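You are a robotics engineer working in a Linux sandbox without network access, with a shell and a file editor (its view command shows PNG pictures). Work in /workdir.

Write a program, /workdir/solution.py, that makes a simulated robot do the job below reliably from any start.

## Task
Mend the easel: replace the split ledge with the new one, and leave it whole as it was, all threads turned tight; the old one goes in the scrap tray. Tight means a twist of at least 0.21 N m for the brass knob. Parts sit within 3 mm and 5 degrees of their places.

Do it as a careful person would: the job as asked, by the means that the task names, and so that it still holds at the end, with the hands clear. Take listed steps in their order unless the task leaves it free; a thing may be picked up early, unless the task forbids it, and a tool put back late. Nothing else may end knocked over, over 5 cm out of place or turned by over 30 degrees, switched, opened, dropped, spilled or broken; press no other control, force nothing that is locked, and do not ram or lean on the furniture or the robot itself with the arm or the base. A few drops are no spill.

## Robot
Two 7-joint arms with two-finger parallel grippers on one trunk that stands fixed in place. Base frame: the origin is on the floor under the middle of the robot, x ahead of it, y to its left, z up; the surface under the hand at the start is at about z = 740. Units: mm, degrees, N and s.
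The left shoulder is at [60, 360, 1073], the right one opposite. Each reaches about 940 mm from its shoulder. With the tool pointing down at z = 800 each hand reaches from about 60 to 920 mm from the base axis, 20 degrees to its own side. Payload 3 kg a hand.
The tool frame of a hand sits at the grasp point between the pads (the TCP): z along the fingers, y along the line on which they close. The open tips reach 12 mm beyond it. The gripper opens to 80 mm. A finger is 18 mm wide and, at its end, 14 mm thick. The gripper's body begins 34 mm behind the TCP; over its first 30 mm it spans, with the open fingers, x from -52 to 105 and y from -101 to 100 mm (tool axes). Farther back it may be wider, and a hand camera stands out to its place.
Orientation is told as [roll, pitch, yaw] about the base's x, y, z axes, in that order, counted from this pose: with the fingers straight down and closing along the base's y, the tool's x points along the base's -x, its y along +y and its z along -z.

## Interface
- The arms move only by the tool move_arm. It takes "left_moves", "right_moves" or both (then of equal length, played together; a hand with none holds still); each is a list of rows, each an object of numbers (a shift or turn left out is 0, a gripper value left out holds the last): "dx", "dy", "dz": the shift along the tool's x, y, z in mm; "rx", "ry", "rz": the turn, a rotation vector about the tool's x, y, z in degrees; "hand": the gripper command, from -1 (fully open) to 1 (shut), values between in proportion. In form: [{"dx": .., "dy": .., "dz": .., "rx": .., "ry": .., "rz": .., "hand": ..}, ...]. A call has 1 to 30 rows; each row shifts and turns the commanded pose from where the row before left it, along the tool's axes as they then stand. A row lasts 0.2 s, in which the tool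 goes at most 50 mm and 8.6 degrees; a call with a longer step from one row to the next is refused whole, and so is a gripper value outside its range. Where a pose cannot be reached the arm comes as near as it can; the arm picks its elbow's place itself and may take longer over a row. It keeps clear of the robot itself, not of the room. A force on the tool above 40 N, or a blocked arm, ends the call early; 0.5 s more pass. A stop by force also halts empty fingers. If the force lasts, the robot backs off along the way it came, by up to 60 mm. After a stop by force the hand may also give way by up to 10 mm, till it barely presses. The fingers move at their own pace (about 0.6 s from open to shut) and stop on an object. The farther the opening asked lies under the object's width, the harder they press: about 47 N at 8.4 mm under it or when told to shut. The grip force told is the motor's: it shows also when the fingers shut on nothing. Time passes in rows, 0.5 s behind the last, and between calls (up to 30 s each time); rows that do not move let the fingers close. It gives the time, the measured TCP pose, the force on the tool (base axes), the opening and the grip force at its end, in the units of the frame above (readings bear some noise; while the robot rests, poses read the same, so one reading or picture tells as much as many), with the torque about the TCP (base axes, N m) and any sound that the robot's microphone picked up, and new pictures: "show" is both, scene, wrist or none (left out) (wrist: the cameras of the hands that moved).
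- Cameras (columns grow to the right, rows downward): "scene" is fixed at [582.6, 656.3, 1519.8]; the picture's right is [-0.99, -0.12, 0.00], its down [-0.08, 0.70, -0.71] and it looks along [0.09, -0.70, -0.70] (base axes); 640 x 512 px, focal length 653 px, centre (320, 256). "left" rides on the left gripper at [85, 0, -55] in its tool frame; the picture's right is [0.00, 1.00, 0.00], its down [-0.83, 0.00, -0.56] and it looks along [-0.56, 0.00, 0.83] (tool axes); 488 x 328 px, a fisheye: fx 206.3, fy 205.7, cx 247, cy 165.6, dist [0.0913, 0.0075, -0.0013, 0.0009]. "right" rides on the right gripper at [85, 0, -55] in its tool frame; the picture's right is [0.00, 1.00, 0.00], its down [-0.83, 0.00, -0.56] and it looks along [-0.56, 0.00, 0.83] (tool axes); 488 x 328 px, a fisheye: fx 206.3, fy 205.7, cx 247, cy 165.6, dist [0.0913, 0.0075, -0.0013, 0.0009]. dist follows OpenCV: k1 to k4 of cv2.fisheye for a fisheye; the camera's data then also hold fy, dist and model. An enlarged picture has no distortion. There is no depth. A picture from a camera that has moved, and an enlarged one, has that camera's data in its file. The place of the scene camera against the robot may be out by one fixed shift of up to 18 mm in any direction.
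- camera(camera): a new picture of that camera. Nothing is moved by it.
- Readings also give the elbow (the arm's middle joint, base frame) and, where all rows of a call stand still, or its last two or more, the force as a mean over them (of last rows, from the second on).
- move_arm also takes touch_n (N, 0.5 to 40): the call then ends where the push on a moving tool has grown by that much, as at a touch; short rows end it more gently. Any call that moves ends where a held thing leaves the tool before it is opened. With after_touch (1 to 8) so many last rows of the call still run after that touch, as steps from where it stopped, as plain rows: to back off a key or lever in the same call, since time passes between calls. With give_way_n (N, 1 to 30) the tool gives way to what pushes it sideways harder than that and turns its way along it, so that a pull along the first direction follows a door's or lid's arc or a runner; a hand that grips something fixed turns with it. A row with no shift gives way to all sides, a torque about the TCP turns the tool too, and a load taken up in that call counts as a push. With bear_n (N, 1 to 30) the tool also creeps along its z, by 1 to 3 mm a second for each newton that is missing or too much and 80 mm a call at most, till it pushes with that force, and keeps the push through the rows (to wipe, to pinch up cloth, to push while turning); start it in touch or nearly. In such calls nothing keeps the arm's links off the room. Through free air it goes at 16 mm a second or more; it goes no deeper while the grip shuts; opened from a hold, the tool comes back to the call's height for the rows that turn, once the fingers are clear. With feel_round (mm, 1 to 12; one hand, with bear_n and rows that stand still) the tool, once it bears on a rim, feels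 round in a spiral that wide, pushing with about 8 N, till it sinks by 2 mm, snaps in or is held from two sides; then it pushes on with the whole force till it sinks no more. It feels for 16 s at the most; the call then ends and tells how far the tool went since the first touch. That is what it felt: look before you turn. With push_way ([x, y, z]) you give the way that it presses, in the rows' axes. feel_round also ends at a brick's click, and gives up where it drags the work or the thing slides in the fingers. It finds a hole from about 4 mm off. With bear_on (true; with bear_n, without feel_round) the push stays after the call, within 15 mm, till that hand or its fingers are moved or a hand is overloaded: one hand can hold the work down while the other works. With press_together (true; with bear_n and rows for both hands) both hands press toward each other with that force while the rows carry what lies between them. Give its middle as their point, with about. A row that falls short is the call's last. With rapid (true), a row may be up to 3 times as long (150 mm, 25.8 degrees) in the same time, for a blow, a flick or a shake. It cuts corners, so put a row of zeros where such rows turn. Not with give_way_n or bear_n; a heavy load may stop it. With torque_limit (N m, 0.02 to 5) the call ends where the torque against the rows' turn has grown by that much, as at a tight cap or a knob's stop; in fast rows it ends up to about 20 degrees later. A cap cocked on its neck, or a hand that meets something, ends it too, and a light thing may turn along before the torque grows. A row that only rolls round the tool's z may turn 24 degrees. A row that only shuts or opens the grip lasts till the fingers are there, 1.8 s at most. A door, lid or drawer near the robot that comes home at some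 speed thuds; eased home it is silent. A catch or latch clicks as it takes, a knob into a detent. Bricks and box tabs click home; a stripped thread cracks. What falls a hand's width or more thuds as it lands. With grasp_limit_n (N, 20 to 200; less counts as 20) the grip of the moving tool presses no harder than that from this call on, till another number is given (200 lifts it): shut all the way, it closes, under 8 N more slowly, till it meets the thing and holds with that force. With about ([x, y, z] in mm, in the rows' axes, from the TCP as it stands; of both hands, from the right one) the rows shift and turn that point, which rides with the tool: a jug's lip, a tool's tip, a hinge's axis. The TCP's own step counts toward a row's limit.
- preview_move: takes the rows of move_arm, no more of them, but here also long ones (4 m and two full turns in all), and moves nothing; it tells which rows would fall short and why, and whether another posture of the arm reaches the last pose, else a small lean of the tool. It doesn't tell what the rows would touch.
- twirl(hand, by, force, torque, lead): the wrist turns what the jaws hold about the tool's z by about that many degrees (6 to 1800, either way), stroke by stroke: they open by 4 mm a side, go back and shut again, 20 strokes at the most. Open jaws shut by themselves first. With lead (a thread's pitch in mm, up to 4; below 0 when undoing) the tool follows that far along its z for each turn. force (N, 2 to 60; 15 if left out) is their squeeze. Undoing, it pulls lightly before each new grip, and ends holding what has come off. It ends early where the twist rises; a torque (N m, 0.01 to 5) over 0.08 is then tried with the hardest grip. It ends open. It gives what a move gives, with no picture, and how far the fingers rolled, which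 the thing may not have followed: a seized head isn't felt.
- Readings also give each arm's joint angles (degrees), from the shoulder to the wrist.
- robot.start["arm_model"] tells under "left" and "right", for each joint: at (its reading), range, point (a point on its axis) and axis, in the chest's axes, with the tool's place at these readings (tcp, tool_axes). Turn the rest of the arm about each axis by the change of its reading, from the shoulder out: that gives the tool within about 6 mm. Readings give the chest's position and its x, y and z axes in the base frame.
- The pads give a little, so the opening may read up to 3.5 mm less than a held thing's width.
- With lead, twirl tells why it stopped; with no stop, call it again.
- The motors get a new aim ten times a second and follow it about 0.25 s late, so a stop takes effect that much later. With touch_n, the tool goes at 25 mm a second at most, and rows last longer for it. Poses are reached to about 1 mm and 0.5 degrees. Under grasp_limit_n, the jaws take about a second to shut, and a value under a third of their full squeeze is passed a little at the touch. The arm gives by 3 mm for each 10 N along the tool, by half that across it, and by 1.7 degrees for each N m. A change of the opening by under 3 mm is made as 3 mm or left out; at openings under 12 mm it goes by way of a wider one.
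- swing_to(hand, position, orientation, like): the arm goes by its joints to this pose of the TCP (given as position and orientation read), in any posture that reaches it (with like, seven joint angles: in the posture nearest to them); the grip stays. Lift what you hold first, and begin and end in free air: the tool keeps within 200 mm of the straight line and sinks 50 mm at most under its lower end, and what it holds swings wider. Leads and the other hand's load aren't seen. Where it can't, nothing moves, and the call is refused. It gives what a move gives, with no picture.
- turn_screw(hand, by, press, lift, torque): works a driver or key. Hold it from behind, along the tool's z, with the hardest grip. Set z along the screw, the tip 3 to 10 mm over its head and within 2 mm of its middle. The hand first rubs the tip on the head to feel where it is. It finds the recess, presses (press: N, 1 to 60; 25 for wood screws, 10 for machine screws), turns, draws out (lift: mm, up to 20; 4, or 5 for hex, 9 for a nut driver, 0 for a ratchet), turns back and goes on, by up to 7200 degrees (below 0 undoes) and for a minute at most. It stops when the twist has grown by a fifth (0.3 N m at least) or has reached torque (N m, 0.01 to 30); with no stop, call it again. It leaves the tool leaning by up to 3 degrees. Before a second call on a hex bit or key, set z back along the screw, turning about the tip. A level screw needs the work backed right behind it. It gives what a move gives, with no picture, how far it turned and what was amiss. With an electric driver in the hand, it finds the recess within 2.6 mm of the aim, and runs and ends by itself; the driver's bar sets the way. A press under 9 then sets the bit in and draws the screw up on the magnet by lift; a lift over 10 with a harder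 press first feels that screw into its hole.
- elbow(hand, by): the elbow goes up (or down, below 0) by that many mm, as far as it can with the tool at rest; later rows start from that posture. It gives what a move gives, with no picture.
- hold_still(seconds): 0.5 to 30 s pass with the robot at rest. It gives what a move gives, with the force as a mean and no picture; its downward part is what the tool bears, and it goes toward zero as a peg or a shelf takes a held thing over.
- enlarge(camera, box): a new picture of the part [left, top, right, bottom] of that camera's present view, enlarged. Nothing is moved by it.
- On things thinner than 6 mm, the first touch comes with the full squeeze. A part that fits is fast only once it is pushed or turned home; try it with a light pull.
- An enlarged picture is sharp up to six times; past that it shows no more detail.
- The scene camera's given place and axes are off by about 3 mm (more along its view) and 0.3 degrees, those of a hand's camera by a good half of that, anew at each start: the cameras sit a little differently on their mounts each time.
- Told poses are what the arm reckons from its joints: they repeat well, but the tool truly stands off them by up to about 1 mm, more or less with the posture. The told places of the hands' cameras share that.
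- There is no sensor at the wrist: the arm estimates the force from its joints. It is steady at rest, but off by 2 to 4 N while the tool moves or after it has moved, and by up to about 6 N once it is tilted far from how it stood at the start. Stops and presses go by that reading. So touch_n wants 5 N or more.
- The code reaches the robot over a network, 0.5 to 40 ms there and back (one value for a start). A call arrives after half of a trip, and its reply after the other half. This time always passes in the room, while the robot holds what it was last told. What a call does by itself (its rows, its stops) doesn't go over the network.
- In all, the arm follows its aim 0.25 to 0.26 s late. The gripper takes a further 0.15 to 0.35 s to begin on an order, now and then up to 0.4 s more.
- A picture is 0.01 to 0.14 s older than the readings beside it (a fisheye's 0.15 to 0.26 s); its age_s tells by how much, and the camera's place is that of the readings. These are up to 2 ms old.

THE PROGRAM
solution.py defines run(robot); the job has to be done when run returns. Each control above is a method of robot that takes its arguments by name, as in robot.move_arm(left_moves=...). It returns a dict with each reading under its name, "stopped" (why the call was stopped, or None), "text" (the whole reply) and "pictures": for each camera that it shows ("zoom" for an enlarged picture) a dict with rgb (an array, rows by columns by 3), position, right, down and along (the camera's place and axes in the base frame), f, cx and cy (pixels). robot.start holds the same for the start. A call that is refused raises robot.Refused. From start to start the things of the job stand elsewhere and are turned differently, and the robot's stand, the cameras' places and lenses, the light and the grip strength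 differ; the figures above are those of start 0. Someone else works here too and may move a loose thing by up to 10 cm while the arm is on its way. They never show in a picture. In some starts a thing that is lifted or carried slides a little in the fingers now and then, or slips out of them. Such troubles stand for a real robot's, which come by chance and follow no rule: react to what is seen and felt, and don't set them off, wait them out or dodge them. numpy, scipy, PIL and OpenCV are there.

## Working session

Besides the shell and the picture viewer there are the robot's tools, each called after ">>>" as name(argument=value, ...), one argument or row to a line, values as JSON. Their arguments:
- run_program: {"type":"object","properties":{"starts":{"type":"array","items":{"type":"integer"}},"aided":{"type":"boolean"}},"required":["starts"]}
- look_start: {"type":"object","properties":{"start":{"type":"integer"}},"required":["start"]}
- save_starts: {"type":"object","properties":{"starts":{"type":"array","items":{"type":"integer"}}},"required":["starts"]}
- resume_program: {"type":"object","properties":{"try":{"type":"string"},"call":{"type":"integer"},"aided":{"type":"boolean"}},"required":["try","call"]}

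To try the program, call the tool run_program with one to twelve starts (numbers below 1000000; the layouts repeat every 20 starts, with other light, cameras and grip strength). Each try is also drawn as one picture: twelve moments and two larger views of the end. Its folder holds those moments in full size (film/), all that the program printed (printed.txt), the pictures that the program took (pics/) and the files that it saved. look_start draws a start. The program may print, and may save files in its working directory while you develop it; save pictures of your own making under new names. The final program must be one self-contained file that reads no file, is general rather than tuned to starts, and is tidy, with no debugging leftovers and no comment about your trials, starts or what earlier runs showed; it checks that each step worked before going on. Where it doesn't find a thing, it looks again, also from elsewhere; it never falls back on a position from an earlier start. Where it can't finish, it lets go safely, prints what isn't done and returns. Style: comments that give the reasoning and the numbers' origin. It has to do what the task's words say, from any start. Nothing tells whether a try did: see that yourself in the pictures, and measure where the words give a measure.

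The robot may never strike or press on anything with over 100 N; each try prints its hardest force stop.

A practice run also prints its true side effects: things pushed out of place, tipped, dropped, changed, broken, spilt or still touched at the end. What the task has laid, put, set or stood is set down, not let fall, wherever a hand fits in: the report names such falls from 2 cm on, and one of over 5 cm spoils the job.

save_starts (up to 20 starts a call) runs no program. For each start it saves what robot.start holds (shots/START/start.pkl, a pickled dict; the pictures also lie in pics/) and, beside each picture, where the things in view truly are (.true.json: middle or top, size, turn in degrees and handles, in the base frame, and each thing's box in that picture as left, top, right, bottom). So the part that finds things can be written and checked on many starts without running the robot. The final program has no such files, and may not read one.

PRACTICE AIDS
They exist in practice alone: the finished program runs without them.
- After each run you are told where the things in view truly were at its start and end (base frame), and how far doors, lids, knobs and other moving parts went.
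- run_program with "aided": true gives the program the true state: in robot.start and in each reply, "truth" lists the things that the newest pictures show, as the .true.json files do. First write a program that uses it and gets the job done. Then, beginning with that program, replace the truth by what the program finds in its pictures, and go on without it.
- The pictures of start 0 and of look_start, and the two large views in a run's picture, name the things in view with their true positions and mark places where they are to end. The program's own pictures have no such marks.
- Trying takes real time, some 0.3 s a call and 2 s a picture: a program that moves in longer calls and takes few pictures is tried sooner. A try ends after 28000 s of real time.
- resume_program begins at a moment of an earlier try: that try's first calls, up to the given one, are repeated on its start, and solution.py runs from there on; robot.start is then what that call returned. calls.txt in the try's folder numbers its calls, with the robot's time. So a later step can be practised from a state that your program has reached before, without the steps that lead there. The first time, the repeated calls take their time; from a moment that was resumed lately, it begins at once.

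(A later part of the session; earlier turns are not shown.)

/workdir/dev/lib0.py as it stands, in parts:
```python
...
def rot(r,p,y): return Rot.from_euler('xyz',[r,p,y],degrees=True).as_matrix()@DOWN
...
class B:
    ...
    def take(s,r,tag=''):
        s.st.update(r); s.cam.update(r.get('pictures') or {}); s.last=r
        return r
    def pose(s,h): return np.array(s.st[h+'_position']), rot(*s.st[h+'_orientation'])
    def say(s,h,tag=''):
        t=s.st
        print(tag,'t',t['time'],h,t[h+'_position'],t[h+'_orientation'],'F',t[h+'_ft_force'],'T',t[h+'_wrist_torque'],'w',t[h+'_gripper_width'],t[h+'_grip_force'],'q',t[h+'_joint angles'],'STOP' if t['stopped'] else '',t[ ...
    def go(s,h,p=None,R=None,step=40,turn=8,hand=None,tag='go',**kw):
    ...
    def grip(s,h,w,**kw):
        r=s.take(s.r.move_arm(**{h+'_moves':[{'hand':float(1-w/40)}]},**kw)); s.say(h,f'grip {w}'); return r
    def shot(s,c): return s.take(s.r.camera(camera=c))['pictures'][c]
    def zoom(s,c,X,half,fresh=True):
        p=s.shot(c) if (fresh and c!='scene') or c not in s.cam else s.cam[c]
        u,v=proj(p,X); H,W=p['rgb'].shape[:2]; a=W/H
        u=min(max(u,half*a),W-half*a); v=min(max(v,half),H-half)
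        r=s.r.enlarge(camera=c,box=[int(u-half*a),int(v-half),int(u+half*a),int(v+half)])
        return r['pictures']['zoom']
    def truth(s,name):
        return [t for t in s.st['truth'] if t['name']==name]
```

View /workdir/dev/m.png

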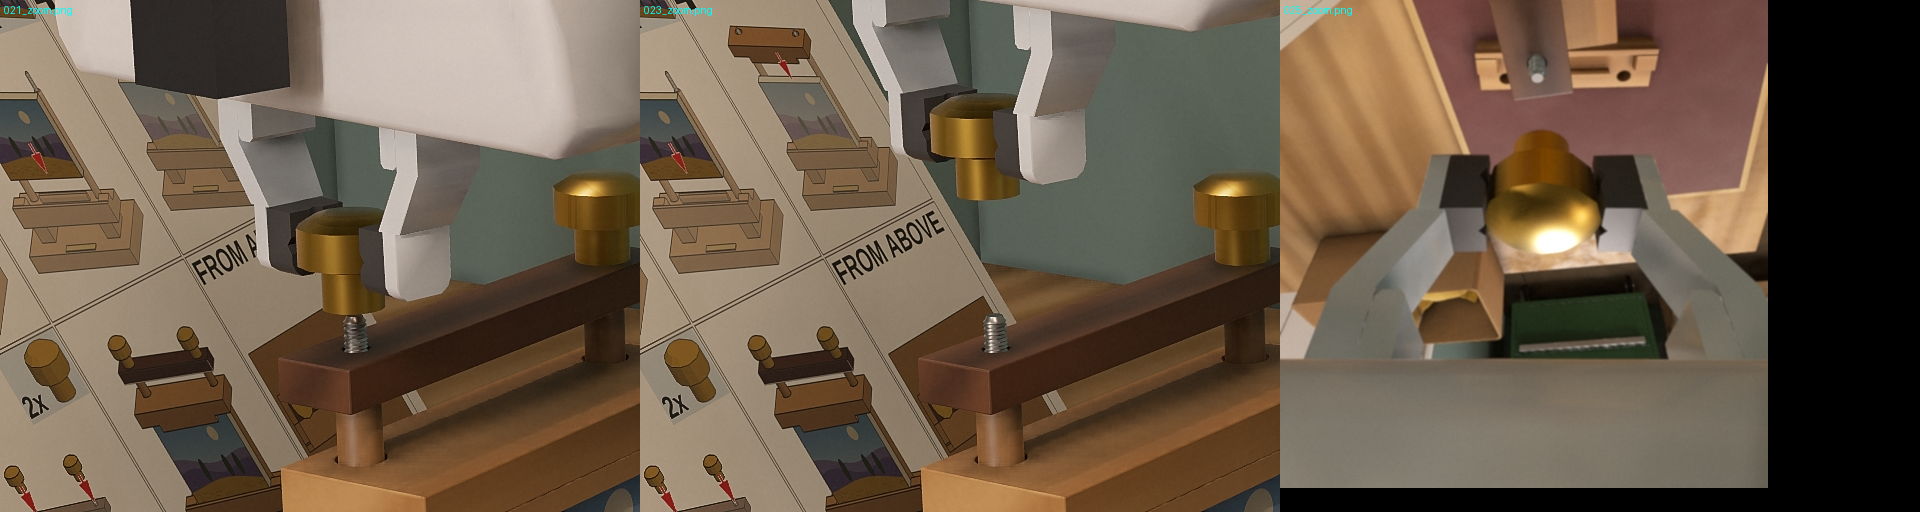

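```bash
cd /workdir; cat > dev/e3.py <<'EOF'
def run(robot):
    b=B(robot); T0=time.time()
    c=np.array(b.truth('crown bar')[0]['centre']); E=np.array([c[0],c[1],0.])
    S={'left':1,'right':-1}
    Y={'left':rot(0,0,-90),'right':rot(0,0,90)}
    def tr(*ns):
        b.shot('scene'); print('   truth',round(time.time()-T0),[(t['name'],t['centre'],t['yaw'],t['tilt']) for n in ns for t in b.truth(n)])
    def away(h):
        p,R=b.pose(h); b.go(h,[p[0],p[1],max(p[2],1040)]); b.go(h,[450,S[h]*380,1080],Y[h])
    def roll(a): 
        n=int(np.ceil(abs(a)/23.5)); return [{'rz':a/n}]*n
    def mv(h,rows,tag,**kw):
        r=b.take(robot.move_arm(**{h+'_moves':rows},**kw)); b.say(h,tag); return r
    def q7room(h):
        q=b.st[h+'_joint angles'][6]
        return (q+209,119-q) if h=='left' else (119-q,q+209)   # +rz, -rz
    away('right'); away('left')
    for h in ('left','right'):
        k=E+[0,55*S[h],0]
        b.go(h,k+[0,0,1020],Y[h],hand=0.0)
        b.go(h,k+[0,0,952],Y[h])
        up,dn=q7room(h)
        mv(h,roll(up-14),'wind')
        for i in range(6):
            mv(h,[{'hand':1-22/40}]+roll(-300)+[{'hand':1-38/40}]+[{'dz':-.83}]+roll(300),'stroke')
            if i in(0,5): tr('brass knob','easel foot')
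        for i in range(4):
            r=b.take(robot.twirl(hand=h,by=-1800,force=30,lead=-1.0)); b.say(h,f"twirl {r['fingers rolled']} {r['strokes']}")
            if r['stopped']: break
        p,R=b.pose(h); b.go(h,p+[0,0,40],step=15)
        tr('brass knob','easel foot')
        up,dn=q7room(h); yaw=b.st[h+'_orientation'][2]
        q=b.st[h+'_joint angles'][6]; mv(h,roll((q+60)*S[h]),'unwind')
        P=E+([-150,330,0] if h=='left' else [-180,-80,0])
        b.go(h,P+[0,0,1000],Y[h]); b.go(h,P+[0,0,780]); b.go(h,P+[0,0,760],touch_n=6)
        b.grip(h,50); b.go(h,P+[0,0,850]); b.zoom(h,P+[0,0,760],40); tr('brass knob'); away(h)
    h='right'
    def look(h,X,half=80):
        b.zoom(h,X,half)
    for name,off,z,w,P,zb in (('crown bar',0,931,24,[70,-330],921),('canvas holder',-11,899,48,[40,-175],882)):
        g=E+[off,0,z]
        b.go(h,E+[off,0,1020],Y[h],hand=1-(w+24)/40); look(h,E+[0,0,920])
        b.go(h,g+[0,0,25]); b.go(h,g,touch_n=10); b.grip(h,w-9); look(h,g,110)
        b.go(h,E+[off,0,z+(955-zb)],step=12); look(h,E+[0,0,950],110); b.zoom('scene',E+[0,0,930],60); tr(name,'easel foot')
        P=E+P+[0] if False else E+np.array(P+[0])
        b.go(h,P+[0,0,1000]); b.go(h,P+[0,0,749+z-zb+12]); b.go(h,P+[0,0,749+z-zb-8],touch_n=6)
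        b.grip(h,w+24); b.go(h,P+[0,0,860]); look(h,P+[0,0,760]); tr(name); b.go(h,P+[0,0,1020])
    away(h); h='left'
    g=E+[-19,0,880]
    b.go(h,E+[-19,0,1020],Y[h],hand=0.0); look(h,E+[0,0,900])
    b.go(h,g+[0,0,70]); b.go(h,g,touch_n=10); b.grip(h,8); look(h,g,110); b.zoom('scene',E+[0,0,900],90)
    b.go(h,g+[0,0,160],step=15); look(h,g+[0,0,120],110); tr('little canvas','easel foot')
    P=E+[-160,60,0]
    b.go(h,P+[0,0,1040]); b.go(h,P+[0,0,842]); b.go(h,P+[0,0,822],touch_n=6); b.grip(h,45); b.go(h,P+[0,0,930]); look(h,P+[0,0,820]); tr('little canvas'); away(h)
    b.zoom('scene',E+[0,0,800],55); b.zoom('scene',E+[0,0,900],50); b.zoom('scene',E+[0,55,930],22)
    h='right'
    b.go(h,E+[-21,0,1020],Y[h],hand=1-50/40); look(h,E+[0,0,860])
EOF
cat dev/lib0.py dev/e3.py > solution.py
```

```text
(no output)
```

>>> run_program(
  starts=[1,8],
  aided=true,
)

```text
start 1: the program ran to its end; ended at 242 s after 129 calls; force stops 1, the hardest at 40 N; side effects: easel foot was pushed out of place; picture: runs/005_start1/film.png
truly, at the start (base frame, mm): new ledge middle [662.0, 224.0, 760.0], turned -8.0 degrees; little canvas middle [653.0, 35.0, 844.0], turned -90.0 degrees; canvas holder middle [661.0, 35.0, 892.0], turned -90.0 degrees; crown bar middle [672.0, 35.0, 927.0], turned -90.0 degrees; brass knob middle [672.0, 90.0, 945.0], turned -90.0 degrees; brass knob middle [672.0, -20.0, 945.0], turned -90.0 degrees; split ledge middle [661.0, 35.0, 796.0], turned -90.0 degrees; easel scrap top [567.0, -200.0, 753.0], turned -90.0 degrees; easel foot middle [667.0, 35.0, 845.0], turned -90.0 degrees; repair job board middle [627.0, 35.0, 744.0], turned -90.0 degrees
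truly, at the end (base frame, mm): new ledge middle [662.0, 224.0, 760.0], turned -8.0 degrees; little canvas middle [576.0, 117.0, 844.0], turned 61.0 degrees; canvas holder middle [568.0, 122.0, 892.0], turned 61.0 degrees; crown bar middle [545.0, 213.0, 920.0], turned -44.0 degrees; brass knob middle [584.0, 175.0, 950.0], turned -21.0 degrees; split ledge middle [568.0, 122.0, 796.0], turned 61.0 degrees; easel scrap top [566.0, -201.0, 753.0], turned -90.0 degrees; repair job board middle [627.0, 35.0, 744.0], turned -90.0 degrees; easel foot middle [562.0, 125.0, 845.0], turned 61.0 degrees; scrap tray middle [566.0, -201.0, 763.0], turned -90.0 degrees; leaflet middle [970.0, -56.0, 873.0], turned -73.0 degrees
w 39.9 0.1 q [18.1, 32.6, 12.4, 96.5, -8.5, 51.8, -56.0] STOP stopped in row 2 (left hand): the force on the tool changed by as much as was asked; the commanded pose now lies on the row's line, as far along as the tool got
grip 8 t 226.9 left [654.1, 34.7, 915.5] [0.0, 0.0, -90.4] F [4.6, -2.1, 2.8] T [0.15, 0.23, -0.2] w 11.5 15.6 q [17.9, 32.6, 12.5, 96.5, -8.5, 51.8, -56.6]  
go [ 653.   35. 1040.] t 229.3 left [652.4, 35.0, 1038.8] [0.1, 0.1, -89.9] F [-1.4, -1.4, -12.2] T [0.39, -0.22, 0.05] w 8.0 2.9 q [17.2, 24.4, 14.0, 90.4, -6.5, 65.9, -57.3]  
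   truth 355 [('little canvas', [624.0, 22.0, 946.0], -80.0, 7), ('easel foot', [637.0, 22.0, 949.0], -80.0, 7)]
go [ 512.   95. 1040.] t 230.8 left [587.4, 65.1, 1031.3] [0.2, 1.4, -89.8] F [-0.5, 1.7, -5.3] T [1.13, 0.06, 0.14] w 8.8 5.3 q [15.7, 12.3, 14.8, 108.9, -5.2, 59.8, -57.0] STOP stopped in row 2 (left hand): the held thing left the tool; the commanded pose is now the measured one
go [512.  95. 842.] t 232.3 left [558.0, 77.0, 958.6] [1.1, 0.0, -89.3] F [1.2, 5.7, 0.6] T [-0.23, 0.18, 0.03] w 8.4 3.1 q [15.3, 12.0, 14.8, 121.4, -5.0, 46.2, -56.1] STOP stopped in row 3 (left hand): the held thing left the tool; the commanded pose is now the measured one
go [512.  95. 822.] t 233.4 left [557.5, 79.0, 955.8] [1.3, -0.2, -89.1] F [2.6, 3.7, 1.4] T [-0.09, 0.21, 0.18] w 8.8 4.7 q [15.2, 12.0, 14.7, 122.0, -5.0, 45.3, -56.1] STOP stopped in row 1 (left hand): the force on the tool changed by as much as was asked; the commanded pose now lies on the row's line, as far along as the tool got
grip 45 t 235.2 left [557.9, 79.6, 955.4] [1.4, -0.1, -88.9] F [0.1, 2.1, -1.6] T [0.08, 0.16, 0.22] w 45.5 0.1 q [15.2, 11.9, 14.7, 122.0, -5.0, 45.3, -55.9]  
go [512.  95. 930.] t 236.1 left [510.2, 93.7, 929.2] [0.9, 0.0, -88.9] F [1.3, 4.2, 1.2] T [0.21, 0.21, 0.42] w 45.8 0.9 q [15.2, 7.6, 15.5, 132.6, -3.8, 39.4, -55.4]  
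   truth 369 [('little canvas', [584.0, 15.0, 850.0], 101.0, 4)]
go [ 510.2   93.7 1040. ] t 237.4 left [509.9, 91.7, 1040.6] [0.8, 0.3, -89.7] F [-0.1, 0.4, 1.0] T [0.03, 0.11, -0.03] w 45.5 0.2 q [14.9, -2.5, 16.0, 126.2, 0.0, 55.6, -58.9]  
go [ 450.  380. 1080.] t 239.5 left [449.7, 380.6, 1078.4] [0.0, -0.4, -90.0] F [-0.3, -1.0, 1.1] T [0.22, -0.05, 0.08] w 45.5 0.0 q [2.8, -28.3, -5.5, 145.7, -2.5, 62.5, -90.9]  
go [ 651.   35. 1020.] t 241.8 right [651.3, 34.8, 1020.0] [0.2, -0.1, 90.0] F [0.7, -0.4, 1.0] T [0.01, 0.05, 0.17] w 50.0 0.0 q [15.8, 34.1, 23.9, 80.2, -13.9, 68.8, -48.9]

start 8: the program ran to its end; ended at 263 s after 129 calls; force stops 1, the hardest at 46 N; side effects: none; picture: runs/005_start8/film.png
truly, at the start (base frame, mm): new ledge middle [703.0, 201.0, 760.0], turned -170.0 degrees; little canvas middle [653.0, 35.0, 844.0], turned -90.0 degrees; canvas holder middle [661.0, 35.0, 892.0], turned -90.0 degrees; crown bar middle [672.0, 35.0, 927.0], turned -90.0 degrees; brass knob middle [672.0, 90.0, 945.0], turned -90.0 degrees; brass knob middle [672.0, -20.0, 945.0], turned -90.0 degrees; split ledge middle [661.0, 35.0, 796.0], turned -90.0 degrees; easel scrap top [567.0, -200.0, 753.0], turned -90.0 degrees
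truly, at the end (base frame, mm): new ledge middle [703.0, 201.0, 760.0], turned -170.0 degrees; little canvas middle [678.0, 14.0, 844.0], turned -74.0 degrees; canvas holder middle [686.0, 17.0, 892.0], turned -75.0 degrees; crown bar middle [696.0, 19.0, 927.0], turned -75.0 degrees; brass knob middle [522.0, 365.0, 761.0], turned 60.0 degrees; brass knob middle [492.0, -45.0, 761.0], turned -115.0 degrees; split ledge middle [686.0, 17.0, 796.0], turned -75.0 degrees; easel scrap top [567.0, -200.0, 753.0], turned -90.0 degrees; easel foot middle [691.0, 18.0, 845.0], turned -75.0 degrees; repair job board middle [627.0, 35.0, 744.0], turned -90.0 degrees; leaflet middle [945.0, 100.0, 873.0], turned -90.0 degrees; scrap tray middle [567.0, -200.0, 763.0], turned -90.0 degrees
, -0.04] w 39.8 0.1 q [15.1, 25.8, 16.2, 91.4, -7.7, 63.9, -57.1]  
go [653.  35. 950.] t 243.7 left [652.4, 34.1, 949.6] [-0.1, 0.0, -90.2] F [-0.3, 0.6, 0.4] T [-0.07, 0.05, -0.02] w 39.8 0.1 q [15.6, 30.1, 15.5, 95.5, -9.3, 55.7, -55.9]  
go [653.  35. 880.] t 245.0 left [652.7, 34.0, 944.9] [0.4, -0.1, -90.2] F [-0.6, 0.5, 2.0] T [0.0, 0.0, -0.01] w 39.8 0.1 q [15.7, 30.3, 15.4, 96.1, -9.6, 54.5, -55.6] STOP stopped in row 1 (left hand): the force on the tool changed by as much as was asked; the commanded pose now lies on the row's line, as far along as the tool got
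grip 8 t 246.3 left [652.8, 34.0, 944.8] [-0.3, -0.1, -90.2] F [-0.4, 0.5, 1.6] T [-0.01, 0.0, -0.01] w 7.7 0.1 q [15.6, 30.7, 15.5, 95.4, -9.3, 55.5, -55.9]  
go [ 653.   35. 1040.] t 248.4 left [653.0, 35.4, 1039.3] [-0.3, -0.1, -90.2] F [-1.5, 0.2, 0.6] T [-0.05, -0.04, 0.0] w 7.7 0.1 q [14.9, 25.0, 16.7, 89.8, -7.4, 66.6, -57.2]  
   truth 398 [('little canvas', [678.0, 14.0, 844.0], -74.0, 0), ('easel foot', [691.0, 18.0, 845.0], -75.0, 0)]
go [ 512.   95. 1040.] t 250.6 left [512.1, 94.0, 1039.9] [-0.1, -0.1, -89.8] F [-0.9, 0.5, -0.4] T [-0.08, 0.0, -0.03] w 7.7 0.1 q [11.8, -2.1, 18.4, 125.7, 1.0, 56.3, -60.1]  
go [512.  95. 842.] t 252.8 left [511.3, 95.3, 842.1] [0.0, -0.1, -89.8] F [-0.5, -0.3, 0.6] T [0.02, 0.07, -0.08] w 7.7 0.1 q [13.9, 19.3, 15.6, 132.7, -10.3, 29.0, -52.2]  
go [512.  95. 822.] t 254.2 left [512.0, 94.6, 822.2] [0.0, -0.1, -89.9] F [-1.3, 0.5, 0.4] T [-0.01, -0.15, 0.05] w 7.7 0.0 q [14.7, 22.2, 14.5, 132.1, -11.9, 26.8, -51.1]  
grip 45 t 255.5 left [512.0, 94.7, 822.2] [0.0, -0.1, -89.9] F [-1.3, 0.5, 0.2] T [-0.01, -0.15, 0.05] w 44.9 0.1 q [14.7, 22.2, 14.5, 132.1, -11.9, 26.8, -51.1]  
go [512.  95. 930.] t 256.6 left [511.8, 95.2, 930.0] [0.0, -0.2, -89.8] F [-1.1, 0.4, -0.4] T [-0.05, 0.02, -0.07] w 44.9 0.1 q [11.4, 7.9, 19.0, 132.0, -3.8, 40.5, -56.8]  
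   truth 406 [('little canvas', [678.0, 14.0, 844.0], -74.0, 0)]
go [ 511.8   95.2 1040. ] t 257.9 left [512.4, 95.2, 1040.4] [0.0, -0.2, -89.8] F [-0.6, 1.0, 0.2] T [-0.06, -0.04, -0.06] w 44.9 0.2 q [10.9, -2.3, 19.3, 125.8, 1.1, 56.2, -60.3]  
go [ 450.  380. 1080.] t 260.0 left [450.4, 380.0, 1079.9] [0.0, -0.4, -89.9] F [-0.8, 0.8, 0.1] T [-0.02, -0.13, -0.01] w 44.9 0.1 q [-0.5, -28.1, -2.4, 145.5, -0.9, 62.6, -92.1]  
go [ 651.   35. 1020.] t 262.5 right [650.8, 35.2, 1020.1] [0.0, 0.3, 89.9] F [-0.3, -0.9, -0.1] T [0.04, 0.0, 0.09] w 49.9 0.0 q [14.8, 34.4, 25.5, 80.1, -15.4, 69.1, -47.9]
```

```bash
cd /workdir; ls runs; d=$(ls -d runs/*_start1 | tail -1); grep -v '^go \[ 450' $d/printed.txt | sed 's/ q \[.*,\(.*\)\] /\1/' | cut -c1-250
```

```text
002_start1
003_start1
004_start1
005_start1
005_start8
go [ 392.8 -118.5 1189.2] t 1.3 right [392.8, -118.5, 1189.2] [0.0, 0.0, 0.1] F [0.1, -0.2, 0.2] T [0.03, 0.02, 0.0] w 80.1 0.0 21.7 
go [ 621.6  265.3 1114.7] t 4.6 left [621.6, 265.3, 1114.7] [0.0, 0.0, 0.0] F [-1.6, -0.3, -0.6] T [0.08, -0.1, 0.05] w 80.1 0.0 9.7 
go [ 672.   90. 1020.] t 10.0 left [673.1, 90.8, 1018.9] [-0.1, 0.2, -90.0] F [-0.8, 0.0, 1.0] T [0.21, 0.09, 0.0] w 39.9 0.2 -65.4 
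go [672.  90. 952.] t 10.9 left [672.1, 90.0, 952.8] [0.0, 0.0, -90.0] F [0.1, -1.1, 2.8] T [0.29, 0.08, 0.05] w 39.9 0.0 -65.1 
wind t 12.8 left [672.2, 90.4, 952.7] [0.0, 0.2, 140.2] F [0.6, -1.0, 1.3] T [0.2, 0.21, 0.12] w 39.9 0.2 -187.7 
stroke t 19.9 left [672.0, 89.9, 954.0] [0.0, 0.3, 139.9] F [0.5, 0.2, 1.5] T [0.13, 0.25, 0.06] w 38.1 0.0 -187.4 
   truth 24 [('brass knob', [672.0, 90.0, 946.0], -149.0, 0), ('brass knob', [672.0, -20.0, 945.0], -90.0, 0), ('easel foot', [667.0, 35.0, 845.0], -90.0, 0)]
stroke t 26.8 left [672.7, 90.7, 954.4] [-0.3, 0.3, 139.7] F [0.0, -0.9, 0.5] T [0.06, 0.13, -0.01] w 38.1 0.0 -188.0 
stroke t 33.7 left [672.0, 90.0, 955.4] [0.0, 0.2, 139.8] F [-0.1, -1.2, 1.7] T [0.21, 0.1, 0.05] w 38.1 0.1 -187.5 
stroke t 40.6 left [672.4, 91.0, 955.9] [-0.3, 0.4, 139.9] F [-0.4, -0.2, 0.5] T [0.24, -0.02, 0.0] w 38.1 0.0 -187.7 
stroke t 47.7 left [672.4, 90.2, 957.0] [-0.3, 0.2, 139.9] F [0.3, -0.5, 1.2] T [0.08, 0.13, 0.12] w 38.1 0.2 -187.3 
stroke t 54.8 left [672.3, 91.1, 956.8] [0.0, 0.1, 139.9] F [-1.1, -0.5, -0.3] T [0.17, -0.05, -0.01] w 38.1 0.0 -187.8 
   truth 81 [('brass knob', [672.0, 91.0, 950.0], -87.0, 0), ('brass knob', [672.0, -19.0, 945.0], -90.0, 0), ('easel foot', [667.0, 36.0, 845.0], -90.0, 0)]
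twirl -671.0 6 t 104.0 left [671.2, 90.7, 964.3] [0.1, -0.3, 90.2] F [0.5, -0.3, 0.3] T [0.11, 0.3, -0.13] w 26.9 27.7 109.1STOP it has come off its thread and is still held
go [ 671.2   90.7 1004.3] t 105.1 left [671.3, 90.9, 1004.0] [0.1, -0.3, 90.2] F [0.4, -0.3, 0.2] T [0.17, 0.11, -0.07] w 26.9 39.5 109.6 
   truth 158 [('brass knob', [672.0, 91.0, 997.0], -152.0, 0), ('brass knob', [672.0, -19.0, 945.0], -90.0, 0), ('easel foot', [667.0, 36.0, 845.0], -90.0, 0)]
unwind t 107.3 left [671.2, 90.4, 1005.3] [0.2, 0.3, -78.6] F [-0.9, 0.0, -0.6] T [0.12, 0.1, -0.09] w 26.9 39.2 -51.9 
go [ 522.  365. 1000.] t 109.4 left [524.7, 366.6, 999.7] [-0.2, 0.1, -90.3] F [0.1, 0.7, -1.3] T [0.09, 0.19, 0.01] w 26.9 39.8 -91.0 
go [522. 365. 780.] t 111.1 left [522.2, 365.1, 780.6] [-0.1, 0.1, -90.3] F [-0.5, 0.3, 1.7] T [0.04, -0.05, -0.02] w 26.9 39.3 -91.9 
go [522. 365. 760.] t 112.4 left [522.1, 365.1, 769.1] [-0.1, 0.1, -90.3] F [1.1, -0.7, 2.1] T [0.1, 0.16, 0.17] w 26.9 39.0 -91.9STOP stopped in row 1 (left hand): the force on the tool changed by as much as was asked; the commanded pose now lies on
grip 50 t 113.3 left [522.1, 365.1, 769.0] [-0.1, 0.1, -90.3] F [1.4, -1.2, 1.7] T [0.09, 0.17, 0.17] w 50.0 0.1 -91.9 
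go [522. 365. 850.] t 114.4 left [521.8, 364.8, 850.2] [-0.1, 0.2, -90.4] F [0.6, -0.7, 1.5] T [0.09, 0.25, 0.12] w 50.0 0.1 -91.0 
   truth 175 [('brass knob', [522.0, 365.0, 761.0], 27.0, 0), ('brass knob', [672.0, -19.0, 945.0], -90.0, 0)]
go [ 521.8  364.8 1040. ] t 115.9 left [522.0, 366.0, 1039.9] [-0.1, 0.1, -90.3] F [0.0, -1.2, 1.6] T [0.13, 0.2, -0.07] w 50.0 0.1 -90.6 
go [ 672.  -20. 1020.] t 119.3 right [672.0, -19.7, 1019.4] [0.1, 0.2, 90.0] F [-0.6, 0.3, 0.1] T [-0.04, -0.08, 0.12] w 39.9 0.0 -52.9 
go [672. -20. 952.] t 120.2 right [671.7, -19.9, 952.8] [0.0, 0.1, 89.9] F [-0.3, -0.6, 2.1] T [0.13, 0.05, 0.13] w 39.9 0.0 -51.7 
wind t 122.2 right [671.4, -19.8, 952.6] [0.4, 0.1, -67.3] F [0.0, -0.9, 1.3] T [0.11, 0.15, -0.04] w 39.9 0.0 95.6 
stroke t 129.4 right [672.5, -20.2, 953.7] [0.3, 0.0, -66.7] F [-0.1, 0.2, 2.2] T [0.05, 0.05, 0.2] w 38.1 0.1 95.4 
   truth 197 [('brass knob', [522.0, 365.0, 761.0], 27.0, 0), ('brass knob', [674.0, -22.0, 946.0], -150.0, 0), ('easel foot', [671.0, 34.0, 845.0], -92.0, 0)]
stroke t 136.5 right [671.6, -20.3, 954.4] [0.2, 0.2, -67.1] F [0.2, -0.9, 0.4] T [0.18, 0.02, 0.1] w 38.1 0.1 95.2 
stroke t 143.6 right [671.7, -20.5, 954.9] [0.2, 0.1, -67.3] F [0.4, -0.7, 0.1] T [0.26, 0.06, 0.12] w 38.1 0.0 95.8 
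stroke t 150.7 right [671.9, -20.5, 955.8] [0.2, 0.1, -67.3] F [-0.8, -0.7, 0.7] T [0.16, -0.05, 0.27] w 38.1 0.1 95.4 
stroke t 157.9 right [673.6, -21.1, 957.6] [0.4, 0.0, -67.5] F [4.2, -1.1, 2.0] T [0.26, 0.16, 0.09] w 37.8 0.1 95.8 
stroke t 165.1 right [673.1, -20.6, 958.3] [0.1, 0.0, -67.4] F [3.8, -2.0, 0.2] T [0.28, 0.11, 0.05] w 37.4 0.1 95.5 
   truth 260 [('brass knob', [522.0, 366.0, 761.0], 27.0, 0), ('brass knob', [629.0, -36.0, 952.0], -170.0, 2), ('easel foot', [643.0, 17.0, 848.0], -106.0, 2)]
twirl 0.0 0 t 168.3 right [673.2, -20.6, 957.5] [0.2, 0.0, -66.6] F [0.8, -0.7, -0.5] T [0.22, -0.01, 0.09] w 0.0 21.7 94.7STOP the jaws are shut, and hold nothing
go [673.2 -20.6 997.5] t 169.4 right [673.0, -20.9, 997.6] [0.3, 0.0, -66.6] F [0.8, -0.9, -0.1] T [0.12, 0.1, 0.02] w 0.0 21.7 94.8 
   truth 265 [('brass knob', [522.0, 366.0, 761.0], 27.0, 0), ('brass knob', [637.0, -39.0, 950.0], -167.0, 0), ('easel foot', [647.0, 16.0, 845.0], -106.0, 0)]
unwind t 171.3 right [672.4, -20.2, 996.7] [0.0, 0.2, 88.3] F [0.9, -0.3, 0.6] T [0.1, 0.0, 0.01] w 0.0 21.9 -52.2 
go [ 492.  -45. 1000.] t 172.8 right [492.5, -44.9, 999.3] [-0.2, -0.1, 89.6] F [1.3, -0.3, 1.3] T [0.15, 0.2, 0.08] w 0.0 21.8 -52.3 
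go [492. -45. 780.] t 174.6 right [491.2, -44.0, 781.0] [-0.1, -0.2, 89.7] F [1.5, -0.5, 1.2] T [0.12, 0.09, 0.06] w 0.0 21.5 -38.4 
go [492. -45. 760.] t 176.2 right [492.5, -44.8, 761.3] [-0.2, -0.3, 89.7] F [0.4, -0.7, 1.1] T [0.29, 0.16, 0.24] w 0.0 21.8 -37.4STOP stopped in row 1 (right hand): the force on the tool passed its limit at 40 N (the readings are from after the sto
grip 50 t 177.3 right [492.6, -44.9, 761.3] [-0.2, -0.3, 89.7] F [0.6, -0.5, 0.9] T [0.24, 0.16, 0.23] w 50.0 0.1 -37.4 
go [492. -45. 850.] t 178.4 right [491.4, -45.1, 849.8] [-0.2, -0.3, 89.7] F [1.0, -0.7, -0.9] T [0.23, 0.19, 0.15] w 50.0 0.0 -42.9 
   truth 278 [('brass knob', [522.0, 366.0, 761.0], 27.0, 0), ('brass knob', [637.0, -39.0, 950.0], -167.0, 0)]
go [ 491.4  -45.1 1040. ] t 179.9 right [491.4, -44.5, 1039.4] [-0.2, -0.3, 89.7] F [0.0, -0.3, 0.1] T [0.06, -0.03, 0.22] w 50.0 0.1 -53.9 
go [ 672.   35. 1020.] t 182.7 right [461.0, -280.5, 1067.1] [0.0, -0.3, 90.1] F [-0.2, 0.7, -0.2] T [0.05, -0.06, 0.12] w 46.9 0.1 -83.1STOP stopped in row 2 (right hand): the arm was blocked (forearm on something outside); the commanded pose is now
go [672.  35. 956.] t 186.0 right [672.9, 34.2, 956.7] [0.0, -0.3, 90.1] F [0.4, 0.6, 1.2] T [0.01, 0.17, 0.15] w 46.9 0.1 -50.7 
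go [672.  35. 931.] t 187.5 right [672.1, 35.2, 944.9] [0.1, -0.3, 90.1] F [1.1, 1.9, 2.1] T [0.01, 0.14, 0.13] w 46.9 0.1 -50.5STOP stopped in row 1 (right hand): the force on the tool changed by as much as was asked; the commanded pose now lies on 
grip 15 t 189.4 right [672.4, 34.7, 945.0] [0.1, -0.3, 90.1] F [2.5, 0.9, 3.2] T [-0.11, 0.22, 0.14] w 14.7 0.0 -50.5 
go [672.  35. 965.] t 190.3 right [671.9, 35.6, 963.7] [0.1, -0.3, 90.1] F [1.3, 0.4, 0.0] T [0.04, 0.16, 0.06] w 15.0 0.0 -50.7 
   truth 295 [('crown bar', [651.0, 15.0, 927.0], -106.0, 0), ('easel foot', [647.0, 16.0, 845.0], -106.0, 0)]
go [ 742. -295. 1000.] t 192.7 right [741.3, -294.5, 999.8] [0.1, -0.4, 90.2] F [0.3, 0.2, 0.4] T [0.05, 0.05, 0.03] w 15.0 0.1 -80.6 
go [ 742. -295.  771.] t 194.4 right [742.7, -294.2, 771.5] [0.1, -0.3, 90.1] F [0.7, -0.3, 1.2] T [0.05, -0.01, 0.07] w 15.0 0.0 -77.6 
go [ 742. -295.  751.] t 195.7 right [743.0, -295.0, 761.4] [0.1, -0.3, 90.1] F [0.0, 1.4, 0.5] T [-0.1, 0.03, 0.15] w 15.0 0.0 -77.5STOP stopped in row 1 (right hand): the force on the tool changed by as much as was asked; the commanded pose now lie
grip 48 t 196.8 right [743.0, -295.0, 761.4] [0.0, -0.3, 90.1] F [0.2, 1.3, 0.1] T [-0.03, 0.02, 0.15] w 47.9 0.1 -77.5 
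go [ 742. -295.  860.] t 197.9 right [741.4, -295.7, 860.3] [0.1, -0.3, 90.1] F [0.7, 0.7, -0.1] T [0.02, 0.02, -0.06] w 47.9 0.1 -78.5 
   truth 307 [('crown bar', [651.0, 15.0, 927.0], -106.0, 0)]
go [ 742. -295. 1020.] t 199.2 right [742.2, -294.7, 1019.4] [0.1, -0.3, 90.1] F [0.2, -0.6, 1.1] T [0.21, -0.12, 0.11] w 47.9 0.1 -80.4 
go [ 661.   35. 1020.] t 201.5 right [661.5, 34.7, 1021.0] [0.0, -0.1, 90.0] F [0.7, -0.5, 0.6] T [0.06, 0.05, 0.03] w 71.8 0.1 -50.2 
go [661.  35. 924.] t 202.6 right [659.7, 35.3, 923.8] [0.0, -0.1, 90.1] F [1.2, -1.4, 0.6] T [0.2, 0.04, 0.29] w 71.8 0.1 -48.9 
go [661.  35. 899.] t 204.0 right [660.7, 34.8, 915.2] [0.2, -0.1, 90.1] F [0.1, -0.2, 3.0] T [-0.01, 0.09, 0.16] w 71.8 0.1 -48.9STOP stopped in row 1 (right hand): the force on the tool changed by as much as was asked; the commanded pose now lies o
grip 39 t 205.3 right [660.4, 34.9, 915.1] [0.3, -0.1, 90.1] F [-0.5, -0.3, 4.2] T [0.03, 0.24, 0.12] w 38.8 0.0 -48.9 
go [661.  35. 972.] t 206.8 right [661.5, 34.2, 971.6] [0.2, -0.1, 90.0] F [0.3, -0.8, 0.5] T [0.11, 0.07, 0.02] w 38.8 0.0 -49.7 
   truth 322 [('canvas holder', [641.0, 17.0, 892.0], -107.0, 0), ('easel foot', [647.0, 16.0, 845.0], -106.0, 0)]
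go [ 712. -140. 1000.] t 208.4 right [711.2, -138.9, 1000.0] [0.2, -0.2, 90.1] F [0.2, 0.1, 0.9] T [-0.03, 0.08, 0.09] w 38.8 0.0 -65.8 
go [ 712. -140.  778.] t 210.1 right [714.4, -140.2, 778.5] [-0.1, -0.3, 90.0] F [0.8, 0.2, 1.0] T [0.16, 0.02, 0.14] w 38.8 0.0 -62.5 
go [ 712. -140.  758.] t 211.8 right [711.8, -140.7, 761.2] [-0.1, -0.2, 90.0] F [0.7, 0.4, 1.0] T [0.02, 0.09, 0.22] w 38.8 0.1 -62.2STOP stopped in row 1 (right hand): the force on the tool changed by as much as was asked; the commanded pose now li
grip 72 t 212.9 right [711.8, -140.8, 761.3] [0.0, -0.2, 90.0] F [1.0, 0.4, 0.6] T [0.05, 0.09, 0.2] w 71.8 0.0 -62.2 
go [ 712. -140.  860.] t 214.0 right [712.0, -140.1, 860.1] [-0.1, -0.3, 90.0] F [0.7, 0.5, 1.0] T [0.09, 0.25, 0.16] w 71.8 0.1 -63.4 
   truth 330 [('canvas holder', [641.0, 17.0, 892.0], -107.0, 0)]
go [ 712. -140. 1020.] t 215.4 right [711.9, -139.5, 1019.5] [0.0, -0.3, 90.0] F [0.3, 0.6, 1.0] T [0.08, 0.06, 0.12] w 71.8 0.0 -65.8 
go [ 711.9 -139.5 1040. ] t 216.1 right [712.6, -139.3, 1039.7] [0.0, -0.2, 90.0] F [-0.2, -0.7, 0.4] T [0.19, 0.05, 0.08] w 71.8 0.0 -66.1 
go [ 653.   35. 1020.] t 222.1 left [653.3, 35.9, 1019.5] [0.1, 0.0, -89.7] F [-1.2, -0.3, 0.6] T [0.02, 0.01, -0.06] w 39.9 0.1 -57.2 
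go [653.  35. 950.] t 223.2 left [652.9, 33.7, 950.7] [0.0, 0.0, -89.8] F [0.9, -1.4, 1.0] T [0.29, 0.18, 0.07] w 39.9 0.1 -56.4 
go [653.  35. 880.] t 225.6 left [653.1, 34.2, 915.0] [-0.1, 0.0, -89.8] F [0.4, -0.5, 1.1] T [0.17, 0.09, 0.03] w 39.9 0.1 -56.0STOP stopped in row 2 (left hand): the force on the tool changed by as much as was asked; the commanded pose now lies on 
grip 8 t 226.9 left [654.1, 34.7, 915.5] [0.0, 0.0, -90.4] F [4.6, -2.1, 2.8] T [0.15, 0.23, -0.2] w 11.5 15.6 -56.6 
go [ 653.   35. 1040.] t 229.3 left [652.4, 35.0, 1038.8] [0.1, 0.1, -89.9] F [-1.4, -1.4, -12.2] T [0.39, -0.22, 0.05] w 8.0 2.9 -57.3 
   truth 355 [('little canvas', [624.0, 22.0, 946.0], -80.0, 7), ('easel foot', [637.0, 22.0, 949.0], -80.0, 7)]
go [ 512.   95. 1040.] t 230.8 left [587.4, 65.1, 1031.3] [0.2, 1.4, -89.8] F [-0.5, 1.7, -5.3] T [1.13, 0.06, 0.14] w 8.8 5.3 -57.0STOP stopped in row 2 (left hand): the held thing left the tool; the commanded pose is now the measured one
go [512.  95. 842.] t 232.3 left [558.0, 77.0, 958.6] [1.1, 0.0, -89.3] F [1.2, 5.7, 0.6] T [-0.23, 0.18, 0.03] w 8.4 3.1 -56.1STOP stopped in row 3 (left hand): the held thing left the tool; the commanded pose is now the measured one
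go [512.  95. 822.] t 233.4 left [557.5, 79.0, 955.8] [1.3, -0.2, -89.1] F [2.6, 3.7, 1.4] T [-0.09, 0.21, 0.18] w 8.8 4.7 -56.1STOP stopped in row 1 (left hand): the force on the tool changed by as much as was asked; the commanded pose now lies on t
grip 45 t 235.2 left [557.9, 79.6, 955.4] [1.4, -0.1, -88.9] F [0.1, 2.1, -1.6] T [0.08, 0.16, 0.22] w 45.5 0.1 -55.9 
go [512.  95. 930.] t 236.1 left [510.2, 93.7, 929.2] [0.9, 0.0, -88.9] F [1.3, 4.2, 1.2] T [0.21, 0.21, 0.42] w 45.8 0.9 -55.4 
   truth 369 [('little canvas', [584.0, 15.0, 850.0], 101.0, 4)]
go [ 510.2   93.7 1040. ] t 237.4 left [509.9, 91.7, 1040.6] [0.8, 0.3, -89.7] F [-0.1, 0.4, 1.0] T [0.03, 0.11, -0.03] w 45.5 0.2 -58.9 
go [ 651.   35. 1020.] t 241.8 right [651.3, 34.8, 1020.0] [0.2, -0.1, 90.0] F [0.7, -0.4, 1.0] T [0.01, 0.05, 0.17] w 50.0 0.0 -48.9 
```

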